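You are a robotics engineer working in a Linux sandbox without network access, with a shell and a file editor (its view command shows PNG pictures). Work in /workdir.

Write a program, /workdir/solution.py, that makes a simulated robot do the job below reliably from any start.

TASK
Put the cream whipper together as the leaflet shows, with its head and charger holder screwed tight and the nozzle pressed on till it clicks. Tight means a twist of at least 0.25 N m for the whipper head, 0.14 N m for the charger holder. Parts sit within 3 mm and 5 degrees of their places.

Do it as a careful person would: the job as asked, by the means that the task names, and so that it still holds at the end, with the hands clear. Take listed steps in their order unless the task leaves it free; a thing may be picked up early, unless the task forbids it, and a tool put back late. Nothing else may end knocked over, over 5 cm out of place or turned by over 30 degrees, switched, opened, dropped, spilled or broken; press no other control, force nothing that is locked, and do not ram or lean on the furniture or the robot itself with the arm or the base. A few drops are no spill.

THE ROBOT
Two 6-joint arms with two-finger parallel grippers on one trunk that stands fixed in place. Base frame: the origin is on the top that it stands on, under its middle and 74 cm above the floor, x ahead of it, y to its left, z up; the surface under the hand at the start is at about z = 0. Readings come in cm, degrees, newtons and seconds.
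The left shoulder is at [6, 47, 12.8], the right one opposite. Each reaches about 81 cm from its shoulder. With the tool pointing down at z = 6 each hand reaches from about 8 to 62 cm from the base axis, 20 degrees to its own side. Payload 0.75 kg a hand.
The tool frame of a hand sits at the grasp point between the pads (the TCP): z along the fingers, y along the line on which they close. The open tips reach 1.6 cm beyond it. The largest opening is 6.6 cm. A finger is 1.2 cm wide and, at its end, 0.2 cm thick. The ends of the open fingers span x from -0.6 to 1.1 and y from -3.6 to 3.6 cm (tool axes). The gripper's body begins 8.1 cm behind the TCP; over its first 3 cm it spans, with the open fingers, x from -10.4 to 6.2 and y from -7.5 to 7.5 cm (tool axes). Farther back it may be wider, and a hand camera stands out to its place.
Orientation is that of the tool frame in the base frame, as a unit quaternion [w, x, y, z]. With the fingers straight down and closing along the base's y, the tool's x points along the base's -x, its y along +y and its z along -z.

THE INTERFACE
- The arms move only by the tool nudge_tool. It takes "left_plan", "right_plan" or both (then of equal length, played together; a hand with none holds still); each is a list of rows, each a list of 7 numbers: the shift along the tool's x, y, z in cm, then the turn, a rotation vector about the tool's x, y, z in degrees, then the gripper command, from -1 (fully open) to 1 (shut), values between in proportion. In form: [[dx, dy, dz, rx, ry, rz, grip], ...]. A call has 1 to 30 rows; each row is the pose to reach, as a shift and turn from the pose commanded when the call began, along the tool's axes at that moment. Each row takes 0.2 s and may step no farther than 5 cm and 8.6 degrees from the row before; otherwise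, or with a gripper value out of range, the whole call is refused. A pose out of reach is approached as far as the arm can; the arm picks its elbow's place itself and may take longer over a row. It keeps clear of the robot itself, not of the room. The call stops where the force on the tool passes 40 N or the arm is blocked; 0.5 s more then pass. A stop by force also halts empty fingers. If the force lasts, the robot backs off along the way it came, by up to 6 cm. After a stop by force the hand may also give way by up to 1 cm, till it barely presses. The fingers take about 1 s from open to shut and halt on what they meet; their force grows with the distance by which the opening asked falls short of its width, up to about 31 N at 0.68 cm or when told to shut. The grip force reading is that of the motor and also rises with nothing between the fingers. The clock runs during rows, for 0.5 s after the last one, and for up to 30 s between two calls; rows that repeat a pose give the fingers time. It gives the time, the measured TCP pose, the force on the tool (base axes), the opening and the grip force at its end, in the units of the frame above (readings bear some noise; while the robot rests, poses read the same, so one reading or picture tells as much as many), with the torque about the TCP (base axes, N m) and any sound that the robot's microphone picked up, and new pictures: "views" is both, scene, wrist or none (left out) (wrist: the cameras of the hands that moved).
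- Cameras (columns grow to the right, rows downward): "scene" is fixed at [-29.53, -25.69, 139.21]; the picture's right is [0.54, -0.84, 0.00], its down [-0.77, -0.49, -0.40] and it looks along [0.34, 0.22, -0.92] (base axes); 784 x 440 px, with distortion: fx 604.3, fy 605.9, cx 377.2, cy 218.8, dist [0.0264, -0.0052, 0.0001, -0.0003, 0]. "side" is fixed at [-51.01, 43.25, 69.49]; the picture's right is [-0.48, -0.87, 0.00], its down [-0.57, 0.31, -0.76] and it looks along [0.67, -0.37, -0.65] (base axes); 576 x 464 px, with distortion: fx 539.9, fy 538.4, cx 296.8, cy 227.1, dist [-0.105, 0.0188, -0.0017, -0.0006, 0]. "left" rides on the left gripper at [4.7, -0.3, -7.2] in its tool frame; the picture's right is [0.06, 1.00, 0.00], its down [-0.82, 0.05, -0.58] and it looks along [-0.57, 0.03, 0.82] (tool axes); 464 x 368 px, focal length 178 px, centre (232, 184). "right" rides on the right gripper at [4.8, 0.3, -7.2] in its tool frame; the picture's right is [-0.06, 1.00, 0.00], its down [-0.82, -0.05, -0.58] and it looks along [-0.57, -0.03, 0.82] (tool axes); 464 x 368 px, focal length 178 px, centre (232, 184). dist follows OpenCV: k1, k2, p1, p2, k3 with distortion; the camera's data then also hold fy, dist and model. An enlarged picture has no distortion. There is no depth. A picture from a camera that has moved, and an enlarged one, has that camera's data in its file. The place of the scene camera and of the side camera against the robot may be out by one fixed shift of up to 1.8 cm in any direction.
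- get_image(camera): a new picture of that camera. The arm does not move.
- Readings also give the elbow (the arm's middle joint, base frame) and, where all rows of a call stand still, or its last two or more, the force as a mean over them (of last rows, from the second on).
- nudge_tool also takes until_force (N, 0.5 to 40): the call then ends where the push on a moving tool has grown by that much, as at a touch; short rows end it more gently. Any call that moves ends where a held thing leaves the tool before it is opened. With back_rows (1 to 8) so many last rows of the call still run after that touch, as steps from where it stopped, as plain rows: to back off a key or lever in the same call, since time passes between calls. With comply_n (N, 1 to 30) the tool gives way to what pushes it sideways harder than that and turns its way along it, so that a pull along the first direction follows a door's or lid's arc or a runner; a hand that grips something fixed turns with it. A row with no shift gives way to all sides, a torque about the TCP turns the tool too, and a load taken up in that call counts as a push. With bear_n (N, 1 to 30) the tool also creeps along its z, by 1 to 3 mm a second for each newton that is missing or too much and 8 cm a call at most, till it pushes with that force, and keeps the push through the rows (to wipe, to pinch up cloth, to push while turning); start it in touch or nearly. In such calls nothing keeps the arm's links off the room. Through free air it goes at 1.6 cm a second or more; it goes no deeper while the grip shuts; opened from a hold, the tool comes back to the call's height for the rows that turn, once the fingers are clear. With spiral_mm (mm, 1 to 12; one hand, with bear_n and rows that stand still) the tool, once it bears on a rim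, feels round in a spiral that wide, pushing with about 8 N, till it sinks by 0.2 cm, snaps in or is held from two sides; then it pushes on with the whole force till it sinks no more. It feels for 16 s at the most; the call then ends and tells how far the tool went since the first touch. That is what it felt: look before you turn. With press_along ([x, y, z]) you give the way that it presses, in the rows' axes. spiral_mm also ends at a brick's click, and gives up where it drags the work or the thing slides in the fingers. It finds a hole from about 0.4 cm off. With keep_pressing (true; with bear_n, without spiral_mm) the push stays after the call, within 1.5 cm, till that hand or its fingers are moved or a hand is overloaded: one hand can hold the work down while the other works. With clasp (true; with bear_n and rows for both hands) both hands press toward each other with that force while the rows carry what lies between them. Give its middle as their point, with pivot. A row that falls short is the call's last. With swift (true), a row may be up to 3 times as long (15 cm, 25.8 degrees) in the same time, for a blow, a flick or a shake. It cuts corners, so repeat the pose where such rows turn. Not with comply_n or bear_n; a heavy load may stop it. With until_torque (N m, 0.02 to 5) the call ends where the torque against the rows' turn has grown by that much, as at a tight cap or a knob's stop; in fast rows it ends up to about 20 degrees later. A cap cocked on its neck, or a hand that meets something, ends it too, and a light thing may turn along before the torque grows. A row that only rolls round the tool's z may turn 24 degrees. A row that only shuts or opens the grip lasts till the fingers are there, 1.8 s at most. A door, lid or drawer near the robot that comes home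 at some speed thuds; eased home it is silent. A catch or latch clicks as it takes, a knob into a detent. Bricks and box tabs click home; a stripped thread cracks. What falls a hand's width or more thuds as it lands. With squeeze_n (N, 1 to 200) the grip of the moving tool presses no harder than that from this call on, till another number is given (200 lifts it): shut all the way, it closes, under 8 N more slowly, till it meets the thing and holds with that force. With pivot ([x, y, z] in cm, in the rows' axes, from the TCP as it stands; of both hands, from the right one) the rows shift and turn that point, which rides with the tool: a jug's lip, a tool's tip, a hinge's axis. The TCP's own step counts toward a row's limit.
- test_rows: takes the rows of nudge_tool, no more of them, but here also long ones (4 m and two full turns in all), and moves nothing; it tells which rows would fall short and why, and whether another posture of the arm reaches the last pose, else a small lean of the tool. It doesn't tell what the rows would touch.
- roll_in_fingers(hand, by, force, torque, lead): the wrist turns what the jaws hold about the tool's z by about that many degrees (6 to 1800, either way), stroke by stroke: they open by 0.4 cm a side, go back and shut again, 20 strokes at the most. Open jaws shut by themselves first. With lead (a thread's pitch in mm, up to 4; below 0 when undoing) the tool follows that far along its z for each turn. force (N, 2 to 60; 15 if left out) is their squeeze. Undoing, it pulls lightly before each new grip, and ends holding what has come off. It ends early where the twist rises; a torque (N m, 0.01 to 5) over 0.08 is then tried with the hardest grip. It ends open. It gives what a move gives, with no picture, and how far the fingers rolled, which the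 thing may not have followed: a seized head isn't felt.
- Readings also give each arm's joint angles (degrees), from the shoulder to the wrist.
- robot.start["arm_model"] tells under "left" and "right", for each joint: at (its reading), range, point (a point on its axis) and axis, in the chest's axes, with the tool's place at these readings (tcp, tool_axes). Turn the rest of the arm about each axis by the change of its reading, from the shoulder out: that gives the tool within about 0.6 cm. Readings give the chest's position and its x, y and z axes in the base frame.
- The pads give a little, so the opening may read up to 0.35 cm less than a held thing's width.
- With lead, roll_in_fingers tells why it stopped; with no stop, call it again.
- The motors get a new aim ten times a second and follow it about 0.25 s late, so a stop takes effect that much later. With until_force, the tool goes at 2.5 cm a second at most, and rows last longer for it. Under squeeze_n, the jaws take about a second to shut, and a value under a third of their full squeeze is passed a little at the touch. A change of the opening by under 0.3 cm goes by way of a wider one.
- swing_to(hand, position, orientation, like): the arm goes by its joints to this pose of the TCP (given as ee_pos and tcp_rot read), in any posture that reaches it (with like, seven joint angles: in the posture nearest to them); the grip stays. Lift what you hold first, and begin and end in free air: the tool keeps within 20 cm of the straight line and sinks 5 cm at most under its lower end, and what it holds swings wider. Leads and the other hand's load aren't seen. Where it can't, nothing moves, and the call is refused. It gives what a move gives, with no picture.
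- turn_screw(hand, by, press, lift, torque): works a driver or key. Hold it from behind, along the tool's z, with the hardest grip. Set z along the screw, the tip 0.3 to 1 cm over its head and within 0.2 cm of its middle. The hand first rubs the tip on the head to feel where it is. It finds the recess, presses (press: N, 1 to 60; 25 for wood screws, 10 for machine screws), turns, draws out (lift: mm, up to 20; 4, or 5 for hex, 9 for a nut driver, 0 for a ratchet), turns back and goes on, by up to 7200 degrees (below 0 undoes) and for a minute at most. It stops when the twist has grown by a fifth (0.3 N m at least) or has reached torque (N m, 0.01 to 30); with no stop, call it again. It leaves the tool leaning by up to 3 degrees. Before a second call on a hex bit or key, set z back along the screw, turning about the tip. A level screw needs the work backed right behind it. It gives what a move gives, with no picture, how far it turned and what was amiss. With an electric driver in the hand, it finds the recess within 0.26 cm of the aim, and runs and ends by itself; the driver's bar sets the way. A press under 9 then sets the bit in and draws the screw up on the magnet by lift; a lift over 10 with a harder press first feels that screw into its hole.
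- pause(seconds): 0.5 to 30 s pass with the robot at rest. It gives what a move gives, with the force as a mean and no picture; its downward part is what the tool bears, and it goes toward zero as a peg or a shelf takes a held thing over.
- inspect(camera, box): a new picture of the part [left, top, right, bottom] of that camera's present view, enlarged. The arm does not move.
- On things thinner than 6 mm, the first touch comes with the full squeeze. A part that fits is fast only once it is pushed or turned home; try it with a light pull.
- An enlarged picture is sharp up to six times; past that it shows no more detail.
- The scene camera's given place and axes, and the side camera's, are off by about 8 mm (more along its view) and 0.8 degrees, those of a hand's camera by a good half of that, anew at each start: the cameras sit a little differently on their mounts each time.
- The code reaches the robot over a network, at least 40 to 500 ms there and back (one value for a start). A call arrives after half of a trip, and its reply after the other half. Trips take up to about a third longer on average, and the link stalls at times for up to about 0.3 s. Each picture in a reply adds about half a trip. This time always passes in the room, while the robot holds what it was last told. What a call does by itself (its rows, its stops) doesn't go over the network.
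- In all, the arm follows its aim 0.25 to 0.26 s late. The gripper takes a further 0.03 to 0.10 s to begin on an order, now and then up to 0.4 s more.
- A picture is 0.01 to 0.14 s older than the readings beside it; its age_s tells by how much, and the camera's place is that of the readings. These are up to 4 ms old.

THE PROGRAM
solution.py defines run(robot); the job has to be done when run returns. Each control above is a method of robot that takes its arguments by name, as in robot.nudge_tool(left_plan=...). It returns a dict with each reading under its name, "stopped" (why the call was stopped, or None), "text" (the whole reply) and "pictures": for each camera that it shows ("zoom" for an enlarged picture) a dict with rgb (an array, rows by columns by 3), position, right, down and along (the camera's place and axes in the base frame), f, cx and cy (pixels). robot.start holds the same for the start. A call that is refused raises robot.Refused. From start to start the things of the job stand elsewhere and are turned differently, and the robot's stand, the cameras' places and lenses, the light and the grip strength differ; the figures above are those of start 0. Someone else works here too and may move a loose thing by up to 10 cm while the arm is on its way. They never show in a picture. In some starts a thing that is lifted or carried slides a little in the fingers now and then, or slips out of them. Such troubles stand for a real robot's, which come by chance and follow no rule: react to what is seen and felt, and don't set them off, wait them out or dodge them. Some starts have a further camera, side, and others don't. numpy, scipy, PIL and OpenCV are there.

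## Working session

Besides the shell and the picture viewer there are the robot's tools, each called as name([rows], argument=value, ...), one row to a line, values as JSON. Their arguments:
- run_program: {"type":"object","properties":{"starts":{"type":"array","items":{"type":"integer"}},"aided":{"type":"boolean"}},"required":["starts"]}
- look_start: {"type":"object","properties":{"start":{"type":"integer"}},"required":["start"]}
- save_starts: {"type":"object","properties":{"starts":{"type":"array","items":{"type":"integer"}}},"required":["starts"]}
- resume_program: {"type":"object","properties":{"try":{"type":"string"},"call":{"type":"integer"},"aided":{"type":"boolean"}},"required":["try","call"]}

Start 0 reads:
time: 0.0
left_ee_pos: [29.61, 34.23, 36.65]
left_tcp_rot: [-0.005, 0.0, 1.0, 0.004]
left_force: [0.0, -0.6, 0.0]
left_wrist_torque: [-0.02, -0.04, -0.02]
left_gripper_width: 6.57
left_finger_force: 0.0
left_joint angles: [28.5, -10.9, 0.0, 74.7, -0.1, 117.0, 28.4]
left_elbow: [6.18, 46.81, 43.32]
right_ee_pos: [30.08, -47.0, 32.51]
right_tcp_rot: [-0.006, -0.002, 1.0, -0.001]
right_force: [-0.5, 0.2, 0.4]
right_wrist_torque: [0.01, -0.01, 0.02]
right_gripper_width: 6.58
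right_finger_force: 0.2
right_joint angles: [0.1, -19.1, 0.0, 90.9, -0.1, 108.9, -0.2]
right_elbow: [1.83, -47.17, 42.92]
chest position: [-0.01, 0.01, 12.79]
chest axes: [[1.0, 0.0, 0.0], [0.0, 1.0, 0.0], [0.0, 0.0, 1.0]]
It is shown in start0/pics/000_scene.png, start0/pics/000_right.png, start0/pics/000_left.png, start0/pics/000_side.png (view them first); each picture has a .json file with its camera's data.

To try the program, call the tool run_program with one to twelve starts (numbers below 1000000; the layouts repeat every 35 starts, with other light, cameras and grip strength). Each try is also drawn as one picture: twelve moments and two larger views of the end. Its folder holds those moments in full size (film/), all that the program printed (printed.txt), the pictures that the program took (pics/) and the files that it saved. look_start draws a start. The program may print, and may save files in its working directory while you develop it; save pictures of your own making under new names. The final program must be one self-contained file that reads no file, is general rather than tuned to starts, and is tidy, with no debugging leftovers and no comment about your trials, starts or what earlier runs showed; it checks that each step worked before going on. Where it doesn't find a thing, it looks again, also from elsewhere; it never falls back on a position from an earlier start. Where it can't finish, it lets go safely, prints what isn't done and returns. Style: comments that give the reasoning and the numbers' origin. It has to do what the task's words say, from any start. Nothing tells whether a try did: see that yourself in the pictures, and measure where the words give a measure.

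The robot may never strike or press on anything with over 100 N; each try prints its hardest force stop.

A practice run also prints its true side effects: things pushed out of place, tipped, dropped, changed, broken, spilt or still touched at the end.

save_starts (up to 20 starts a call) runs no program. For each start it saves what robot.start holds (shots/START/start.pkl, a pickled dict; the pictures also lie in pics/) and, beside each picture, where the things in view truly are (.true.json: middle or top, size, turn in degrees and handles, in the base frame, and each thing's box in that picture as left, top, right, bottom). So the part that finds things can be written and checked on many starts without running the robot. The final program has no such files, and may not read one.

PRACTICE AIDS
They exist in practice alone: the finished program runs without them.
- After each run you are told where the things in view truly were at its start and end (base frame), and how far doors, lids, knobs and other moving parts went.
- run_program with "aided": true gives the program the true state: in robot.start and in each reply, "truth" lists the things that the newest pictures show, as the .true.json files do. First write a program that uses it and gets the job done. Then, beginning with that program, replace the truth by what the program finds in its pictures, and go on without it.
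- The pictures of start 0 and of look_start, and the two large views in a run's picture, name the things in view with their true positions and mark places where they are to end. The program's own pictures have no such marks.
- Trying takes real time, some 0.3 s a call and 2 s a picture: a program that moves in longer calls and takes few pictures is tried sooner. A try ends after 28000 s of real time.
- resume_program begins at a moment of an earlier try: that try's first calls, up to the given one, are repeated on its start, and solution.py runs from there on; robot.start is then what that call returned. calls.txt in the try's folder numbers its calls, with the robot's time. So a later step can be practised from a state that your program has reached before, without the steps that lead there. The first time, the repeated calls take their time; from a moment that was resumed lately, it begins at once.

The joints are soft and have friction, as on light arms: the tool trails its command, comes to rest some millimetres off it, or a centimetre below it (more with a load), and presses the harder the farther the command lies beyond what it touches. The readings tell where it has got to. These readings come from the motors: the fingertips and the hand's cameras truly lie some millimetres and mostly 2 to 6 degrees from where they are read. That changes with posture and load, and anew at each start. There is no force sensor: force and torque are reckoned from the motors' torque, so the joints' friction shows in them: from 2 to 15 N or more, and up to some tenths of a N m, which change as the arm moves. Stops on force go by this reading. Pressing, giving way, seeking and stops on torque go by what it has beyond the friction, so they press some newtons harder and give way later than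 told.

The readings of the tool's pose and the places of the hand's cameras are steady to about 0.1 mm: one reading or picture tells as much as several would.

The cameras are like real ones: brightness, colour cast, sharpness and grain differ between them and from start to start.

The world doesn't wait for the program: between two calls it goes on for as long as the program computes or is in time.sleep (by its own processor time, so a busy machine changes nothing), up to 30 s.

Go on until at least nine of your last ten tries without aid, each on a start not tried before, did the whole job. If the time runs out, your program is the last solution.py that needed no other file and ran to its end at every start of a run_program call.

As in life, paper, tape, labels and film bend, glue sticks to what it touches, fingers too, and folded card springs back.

```bash
cd /workdir; ls -laR . | head -50; cat start0/pics/*.json; nproc; free -g; python3 -c "import cv2, numpy, scipy; print(cv2.__version__, numpy.__version__, scipy.__version__)"
```

```text
.:
total 16
drwxr-xr-x  4 agent agent 4096 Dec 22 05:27 .
drwxr-xr-x 22 root  root  4096 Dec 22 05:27 ..
drwxr-xr-x  2 agent agent 4096 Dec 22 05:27 pics
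drwxr-xr-x  3 agent agent 4096 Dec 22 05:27 start0

./pics:
total 8
drwxr-xr-x 2 agent agent 4096 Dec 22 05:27 .
drwxr-xr-x 4 agent agent 4096 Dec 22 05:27 ..

./start0:
total 12
drwxr-xr-x 3 agent agent 4096 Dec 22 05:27 .
drwxr-xr-x 4 agent agent 4096 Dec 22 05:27 ..
drwxr-xr-x 2 agent agent 4096 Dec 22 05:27 pics

./start0/pics:
total 1152
drwxr-xr-x 2 agent agent   4096 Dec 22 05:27 .
drwxr-xr-x 3 agent agent   4096 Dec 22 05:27 ..
-rw-r--r-- 1 agent agent    193 Jan  1  1970 000_left.json
-rw-r--r-- 1 agent agent 190347 Jan  1  1970 000_left.png
-rw-r--r-- 1 agent agent    198 Jan  1  1970 000_right.json
-rw-r--r-- 1 agent agent 187223 Jan  1  1970 000_right.png
-rw-r--r-- 1 agent agent    274 Jan  1  1970 000_scene.json
-rw-r--r-- 1 agent agent 414995 Jan  1  1970 000_scene.png
-rw-r--r-- 1 agent agent    273 Jan  1  1970 000_side.json
-rw-r--r-- 1 agent agent 352484 Jan  1  1970 000_side.png
{"position": [24.89, 33.91, 43.79], "right": [-0.0603, 0.9982, 0.009], "down": [0.823, 0.0447, 0.5662], "along": [0.5648, 0.0416, -0.8243], "f": 178.5, "cx": 232.0, "cy": 184.0, "age_s": 0.113}{"position": [25.35, -46.64, 39.73], "right": [0.0557, 0.9984, -0.0022], "down": [0.8239, -0.0448, 0.5648], "along": [0.5639, -0.0333, -0.8252], "f": 178.5, "cx": 232.0, "cy": 184.0, "age_s": 0.114}{"position": [-29.53, -25.69, 139.21], "right": [0.5403, -0.8415, 0.0], "down": [-0.77, -0.4944, -0.4034], "along": [0.3394, 0.2179, -0.915], "f": 604.3, "cx": 377.2, "cy": 218.8, "fy": 605.9, "dist": [0.0264, -0.0052, 0.0001, -0.0003, 0], "model": "radial", "age_s": 0.103}{"position": [-51.01, 43.25, 69.49], "right": [-0.4845, -0.8748, 0.0], "down": [-0.566, 0.3135, -0.7625], "along": [0.667, -0.3695, -0.647], "f": 539.9, "cx": 296.8, "cy": 227.1, "fy": 538.4, "dist": [-0.105, 0.0188, -0.0017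, -0.0006, 0], "model": "radial", "age_s": 0.101}2
               total        used        free      shared  buff/cache   available
Mem:               3           0           3           0           0           3
Swap:              0           0           0
4.12.0 2.3.5 1.16.1
```

View /workdir/start0/pics/000_scene.png

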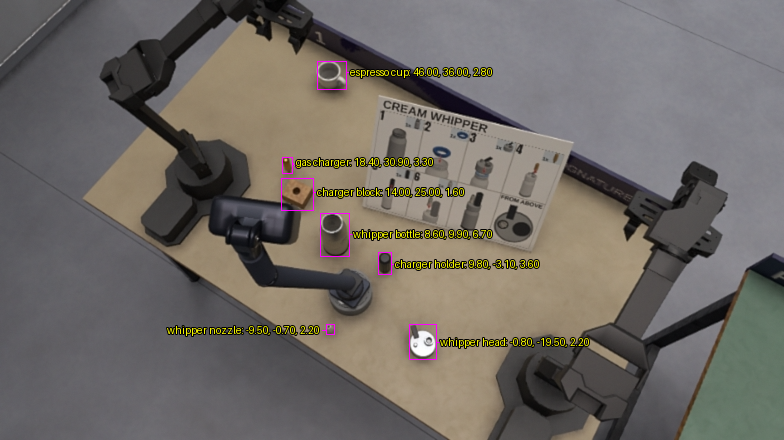

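View /workdir/start0/pics/000_side.png

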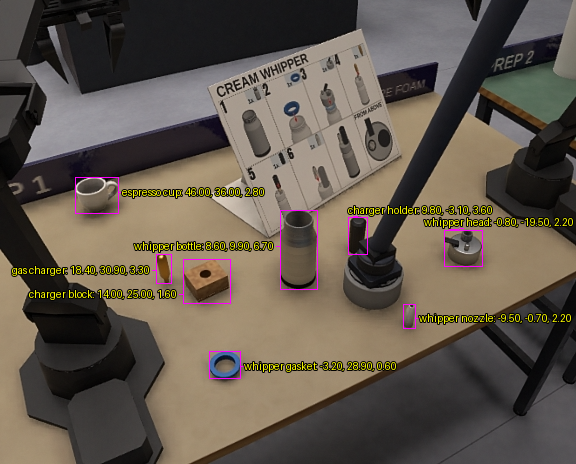

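View /workdir/start0/pics/000_left.png

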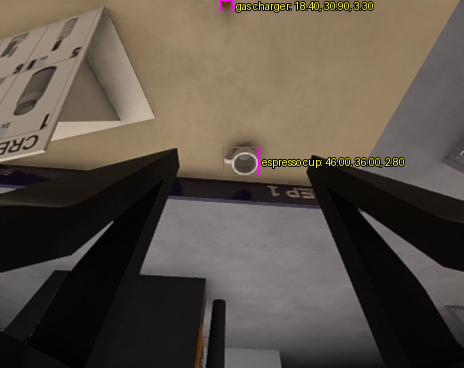

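View /workdir/start0/pics/000_right.png

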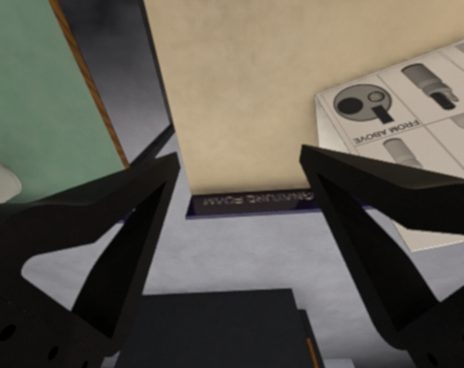

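save_starts(starts=[0,1,2,3,4,5,6,7,8,9,10,11,12,13,14,15,16,17,18,19])

```text
shots/0: start.pkl, pics/000_scene.true.json, pics/000_right.true.json, pics/000_left.true.json, pics/000_side.true.json
shots/1: start.pkl, pics/000_scene.true.json, pics/000_right.true.json, pics/000_left.true.json, pics/000_side.true.json
shots/2: start.pkl, pics/000_scene.true.json, pics/000_right.true.json, pics/000_left.true.json, pics/000_side.true.json
shots/3: start.pkl, pics/000_scene.true.json, pics/000_right.true.json, pics/000_left.true.json, pics/000_side.true.json
shots/4: start.pkl, pics/000_scene.true.json, pics/000_right.true.json, pics/000_left.true.json, pics/000_side.true.json
shots/5: start.pkl, pics/000_scene.true.json, pics/000_right.true.json, pics/000_left.true.json, pics/000_side.true.json
shots/6: start.pkl, pics/000_scene.true.json, pics/000_right.true.json, pics/000_left.true.json, pics/000_side.true.json
shots/7: start.pkl, pics/000_scene.true.json, pics/000_right.true.json, pics/000_left.true.json, pics/000_side.true.json
shots/8: start.pkl, pics/000_scene.true.json, pics/000_right.true.json, pics/000_left.true.json, pics/000_side.true.json
shots/9: start.pkl, pics/000_scene.true.json, pics/000_right.true.json, pics/000_left.true.json, pics/000_side.true.json
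shots/10: start.pkl, pics/000_scene.true.json, pics/000_right.true.json, pics/000_left.true.json, pics/000_side.true.json
shots/11: start.pkl, pics/000_scene.true.json, pics/000_right.true.json, pics/000_left.true.json, pics/000_side.true.json
shots/12: start.pkl, pics/000_scene.true.json, pics/000_right.true.json, pics/000_left.true.json, pics/000_side.true.json
shots/13: start.pkl, pics/000_scene.true.json, pics/000_right.true.json, pics/000_left.true.json, pics/000_side.true.json
shots/14: start.pkl, pics/000_scene.true.json, pics/000_right.true.json, pics/000_left.true.json, pics/000_side.true.json
shots/15: start.pkl, pics/000_scene.true.json, pics/000_right.true.json, pics/000_left.true.json, pics/000_side.true.json
shots/16: start.pkl, pics/000_scene.true.json, pics/000_right.true.json, pics/000_left.true.json, pics/000_side.true.json
shots/17: start.pkl, pics/000_scene.true.json, pics/000_right.true.json, pics/000_left.true.json, pics/000_side.true.json
shots/18: start.pkl, pics/000_scene.true.json, pics/000_right.true.json, pics/000_left.true.json, pics/000_side.true.json
shots/19: start.pkl, pics/000_scene.true.json, pics/000_right.true.json, pics/000_left.true.json, pics/000_side.true.json
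```

```bash
cd /workdir; cat > solution.py <<'EOF'
import pickle
def run(robot):
    s = robot.start
    for k,v in s.items():
        if k!='pictures': print(k, v)
    print([m for m in dir(robot) if not m.startswith('_')])
    r=robot.inspect(camera='scene', box=[355,85,585,255]); print(r['text'])
    r=robot.inspect(camera='scene', box=[365,100,475,180])
    r=robot.inspect(camera='scene', box=[460,110,575,200])
    r=robot.inspect(camera='scene', box=[355,155,465,240])
    r=robot.inspect(camera='scene', box=[445,170,555,255])
    r=robot.inspect(camera='side', box=[205,70,305,170])
    r=robot.inspect(camera='side', box=[295,35,395,135])
    r=robot.inspect(camera='side', box=[240,140,340,240])
    r=robot.inspect(camera='side', box=[310,95,410,195])
    r=robot.inspect(camera='side', box=[430,210,500,280])
    r=robot.inspect(camera='side', box=[145,230,245,320])
    r=robot.inspect(camera='side', box=[260,200,380,300])
    r=robot.inspect(camera='side', box=[190,330,260,400])
    r=robot.inspect(camera='side', box=[380,285,440,345])
    r=robot.inspect(camera='scene', box=[390,310,460,370])
    print({k:v for k,v in r['pictures']['zoom'].items() if k!='rgb'}, r['pictures']['zoom']['rgb'].shape)
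EOF
```

```text
(no output)
```

run_program(starts=[0], aided=true)

```text
start 0: the program ran to its end; ended at 5 s after 15 calls; force stops 0; side effects: none; picture: runs/002_start0/film.png
truly, at the start (base frame, cm): whipper bottle middle [8.6, 9.9, 6.7], turned 1.0 degrees; whipper gasket middle [-3.2, 28.9, 0.6], turned -168.0 degrees; gas charger middle [18.4, 30.9, 3.3], turned 87.0 degrees; whipper head middle [-0.8, -19.5, 2.2], turned -41.0 degrees; charger holder middle [9.8, -3.1, 3.6], turned -84.0 degrees; whipper nozzle middle [-9.5, -0.7, 2.2], turned -45.0 degrees; espresso cup middle [46.0, 36.0, 2.8], turned -90.0 degrees; charger block middle [14.0, 25.0, 1.6], turned -84.0 degrees
truly, at the end (base frame, cm): whipper bottle middle [8.6, 9.9, 6.7], turned 1.0 degrees; whipper gasket middle [-3.2, 28.9, 0.6], turned -168.0 degrees; gas charger middle [18.4, 30.9, 3.3], turned 87.0 degrees; whipper head middle [-0.8, -19.5, 2.2], turned -41.0 degrees; charger holder middle [9.8, -3.1, 3.6], turned -84.0 degrees; whipper nozzle middle [-9.5, -0.7, 2.2], turned -45.0 degrees; espresso cup middle [46.0, 36.0, 2.8], turned -90.0 degrees; charger block middle [14.0, 25.0, 1.6], turned -84.0 degrees
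, 30.9, 3.3], 'size': [1.8, 1.8, 6.5], 'yaw': 87.0, 'tilt': 0, 'foot_top_z': [0.0, 6.5]}, {'name': 'whipper head', 'centre': [-0.8, -19.5, 2.2], 'size': [5.8, 7.1, 4.4], 'yaw': -41.0, 'tilt': 0, 'foot_top_z': [0.0, 4.4]}, {'name': 'charger holder', 'centre': [9.8, -3.1, 3.6], 'size': [2.9, 2.9, 7.2], 'yaw': -84.0, 'tilt': 0, 'foot_top_z': [0.0, 7.2]}, {'name': 'whipper nozzle', 'centre': [-9.5, -0.7, 2.2], 'size': [1.8, 1.7, 4.4], 'yaw': -45.0, 'tilt': 0, 'foot_top_z': [0.0, 4.4]}, {'name': 'espresso cup', 'centre': [46.0, 36.0, 2.8], 'size': [8.4, 6.0, 5.6], 'yaw': -90.0, 'tilt': 0, 'foot_top_z': [0.0, 5.6], 'handles': [[46.0, 32.2, 3.7]]}, {'name': 'charger block', 'centre': [14.0, 25.0, 1.6], 'size': [6.0, 5.0, 3.2], 'yaw': -84.0, 'tilt': 0, 'foot_top_z': [0.0, 3.2]}]
arm_model {'left': {'at': [28.47, -10.87, 0.0, 74.7, -0.12, 116.95, 28.37], 'range': [[-175.0, 175.0], [-104.0, 70.0], [0.0, 0.0], [2.0, 178.0], [-175.0, 175.0], [-105.0, 126.0], [-175.0, 175.0]], 'point': [[6.0, 47.0, -4.8], [6.0, 47.0, 0.0], [6.0, 47.0, 0.0], [6.17, 46.91, 30.59], [21.95, 38.35, 39.41], [29.84, 34.08, 43.82], [29.72, 34.16, 33.35]], 'axis': [[0.0, 0.0, -1.0], [0.4766, 0.8791, 0.0], [0.0, 0.0, 0.0], [0.4766, 0.8791, 0.0], [-0.789, 0.4278, -0.441], [0.4759, 0.8795, 0.0018], [0.0112, -0.0081, 0.9999]], 'slides': [False, False, False, False, False, False, False], 'tcp': [29.62, 34.24, 23.85], 'tool_axes': [[-0.9999, 0.0, 0.0104], [0.0, 1.0, 0.0081], [-0.0104, 0.0081, -0.9999]]}, 'right': {'at': [0.08, -19.11, 0.0, 90.9, -0.11, 108.91, -0.2], 'range': [[-175.0, 175.0], [-104.0, 70.0], [0.0, 0.0], [2.0, 178.0], [-175.0, 175.0], [-105.0, 126.0], [-175.0, 175.0]], 'point': [[6.0, -47.0, -4.8], [6.0, -47.0, 0.0], [6.0, -47.0, 0.0], [1.81, -47.01, 30.3], [20.81, -46.98, 36.55], [30.31, -46.97, 39.67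], [30.18, -46.99, 29.2]], 'axis': [[0.0, 0.0, 1.0], [-0.0014, 1.0, 0.0], [0.0, 0.0, 0.0], [-0.0014, 1.0, 0.0], [0.95, 0.0013, 0.3123], [-0.0008, 1.0, -0.0019], [-0.0123, -0.0019, -0.9999]], 'slides': [False, False, False, False, False, False, False], 'tcp': [30.07, -47.0, 19.7], 'tool_axes': [[-0.9999, -0.0035, 0.0115], [-0.0035, 1.0, -0.0018], [-0.0115, -0.0019, -0.9999]]}}
['Refused', 'start']
2.62 times; it has an f, cx and cy of its own
{'position': array([-29.53, -25.69, 139.21]), 'right': array([ 0.5403, -0.8415,  0.    ]), 'down': array([-0.77  , -0.4944, -0.4034]), 'along': array([ 0.3394,  0.2179, -0.915 ]), 'f': 4490.4, 'cx': 37.2, 'cy': -675.1, 'age_s': 0.112} (443, 784, 3)
```

```bash
cd /workdir; ls -R runs | head -80; cat runs/002_start0/printed.txt | head -30; cat runs/002_start0/calls.txt; cat shots/0/pics/000_side.true.json
```

```text
runs:
002_start0

runs/002_start0:
calls.txt
film
film.png
pics
printed.txt
solution.py

runs/002_start0/film:
00_0s.png
01_0s.png
02_0s.png
03_0s.png
04_0s.png
05_0s.png
06_5s.png
07_5s.png
08_5s.png
09_5s.png
10_5s.png
11_5s.png

runs/002_start0/pics:
000_left.json
000_left.png
000_right.json
000_right.png
000_scene.json
000_scene.png
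000_side.json
000_side.png
001_zoom.json
001_zoom.png
002_zoom.json
002_zoom.png
003_zoom.json
003_zoom.png
004_zoom.json
004_zoom.png
005_zoom.json
005_zoom.png
006_zoom.json
006_zoom.png
007_zoom.json
007_zoom.png
008_zoom.json
008_zoom.png
009_zoom.json
009_zoom.png
010_zoom.json
010_zoom.png
011_zoom.json
011_zoom.png
012_zoom.json
012_zoom.png
013_zoom.json
013_zoom.png
014_zoom.json
014_zoom.png
015_zoom.json
015_zoom.png
stopped None
text time: 0.0
left_ee_pos: [29.61, 34.23, 36.65]
left_tcp_rot: [-0.005, 0.0, 1.0, 0.004]
left_force: [0.0, -0.6, 0.0]
left_wrist_torque: [-0.02, -0.04, -0.02]
left_gripper_width: 6.57
left_finger_force: 0.0
left_joint angles: [28.5, -10.9, 0.0, 74.7, -0.1, 117.0, 28.4]
left_elbow: [6.18, 46.81, 43.32]
right_ee_pos: [30.08, -47.0, 32.51]
right_tcp_rot: [-0.006, -0.002, 1.0, -0.001]
right_force: [-0.5, 0.2, 0.4]
right_wrist_torque: [0.01, -0.01, 0.02]
right_gripper_width: 6.58
right_finger_force: 0.2
right_joint angles: [0.1, -19.1, 0.0, 90.9, -0.1, 108.9, -0.2]
right_elbow: [1.83, -47.17, 42.92]
chest position: [-0.01, 0.01, 12.79]
chest axes: [[1.0, 0.0, 0.0], [0.0, 1.0, 0.0], [0.0, 0.0, 1.0]]
time 0.0
left_ee_pos [29.61, 34.23, 36.65]
left_tcp_rot [-0.005, 0.0, 1.0, 0.004]
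left_force [0.0, -0.6, 0.0]
left_wrist_torque [-0.02, -0.04, -0.02]
left_gripper_width 6.57
left_finger_force 0.0
left_joint angles [28.5, -10.9, 0.0, 74.7, -0.1, 117.0, 28.4]
left_elbow [6.18, 46.81, 43.32]
right_ee_pos [30.08, -47.0, 32.51]
1 0.2 s inspect
2 0.5 s inspect
3 0.8 s inspect
4 1.1 s inspect
5 1.4 s inspect
6 1.7 s inspect
7 2.0 s inspect
8 2.2 s inspect
9 2.6 s inspect
10 2.9 s inspect
11 3.2 s inspect
12 3.5 s inspect
13 3.8 s inspect
14 4.0 s inspect
15 4.3 s inspect
{"time_s": 0.0, "things": [{"name": "whipper bottle", "centre": [8.6, 9.9, 6.7], "size": [6.2, 6.2, 13.4], "yaw": 1.0, "tilt": 0, "foot_top_z": [0.0, 13.4], "box": [280, 210, 317, 289]}, {"name": "whipper gasket", "centre": [-3.2, 28.9, 0.6], "size": [4.7, 4.7, 1.1], "yaw": -168.0, "tilt": 0, "foot_top_z": [0.0, 1.1], "box": [209, 351, 240, 378]}, {"name": "gas charger", "centre": [18.4, 30.9, 3.3], "size": [1.8, 1.8, 6.5], "yaw": 87.0, "tilt": 0, "foot_top_z": [0.0, 6.5], "box": [156, 254, 171, 283]}, {"name": "whipper head", "centre": [-0.8, -19.5, 2.2], "size": [5.8, 7.1, 4.4], "yaw": -41.0, "tilt": 0, "foot_top_z": [0.0, 4.4], "box": [444, 230, 482, 266]}, {"name": "charger holder", "centre": [9.8, -3.1, 3.6], "size": [2.9, 2.9, 7.2], "yaw": -84.0, "tilt": 0, "foot_top_z": [0.0, 7.2], "box": [348, 217, 367, 254]}, {"name": "whipper nozzle", "centre": [-9.5, -0.7, 2.2], "size": [1.8, 1.7, 4.4], "yaw": -45.0, "tilt": 0, "foot_top_z": [0.0, 4.4], "box": [403, 304, 415, 328]}, {"name": "espresso cup", "centre": [46.0, 36.0, 2.8], "size": [8.4, 6.0, 5.6], "yaw": -90.0, "tilt": 0, "foot_top_z": [0.0, 5.6], "handles": [[46.0, 32.2, 3.7]], "box": [75, 177, 118, 213]}, {"name": "charger block", "centre": [14.0, 25.0, 1.6], "size": [6.0, 5.0, 3.2], "yaw": -84.0, "tilt": 0, "foot_top_z": [0.0, 3.2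], "box": [183, 259, 230, 303]}]}
```

View /workdir/runs/002_start0/pics/001_zoom.png

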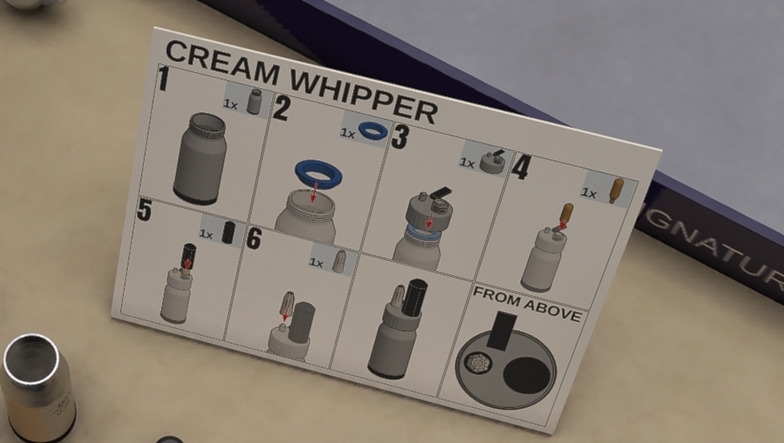

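```bash
cd /workdir; mkdir -p v; cat > mont.py <<'EOF'
import sys, cv2, numpy as np
def mont(files, out, cols=2, w=700):
    ims=[]
    for f in files:
        im=cv2.imread(f) if isinstance(f,str) else f
        s=w/im.shape[1]
        im=cv2.resize(im,None,fx=s,fy=s,interpolation=cv2.INTER_AREA if s<1 else cv2.INTER_CUBIC)
        if isinstance(f,str): cv2.putText(im,f.split('/')[-1][:-4],(3,14),0,0.5,(0,255,255),1)
        ims.append(im)
    h=max(i.shape[0] for i in ims)
    rows=(len(ims)+cols-1)//cols
    M=np.zeros((rows*h,cols*w,3),np.uint8)
    for k,i in enumerate(ims):
        M[(k//cols)*h:(k//cols)*h+i.shape[0],(k%cols)*w:(k%cols)*w+i.shape[1]]=i[:,:w]
    cv2.imwrite(out,M)
if __name__=='__main__':
    mont(sys.argv[4:],sys.argv[1],int(sys.argv[2]),int(sys.argv[3]))
EOF
P=runs/002_start0/pics; python3 mont.py v/a.png 2 700 $P/002_zoom.png $P/003_zoom.png $P/004_zoom.png $P/005_zoom.png;  python3 mont.py v/b.png 2 650 $P/006_zoom.png $P/007_zoom.png $P/008_zoom.png $P/009_zoom.png; python3 mont.py v/c.png 3 500 $P/01[0-5]_zoom.png
```

```text
(no output)
```

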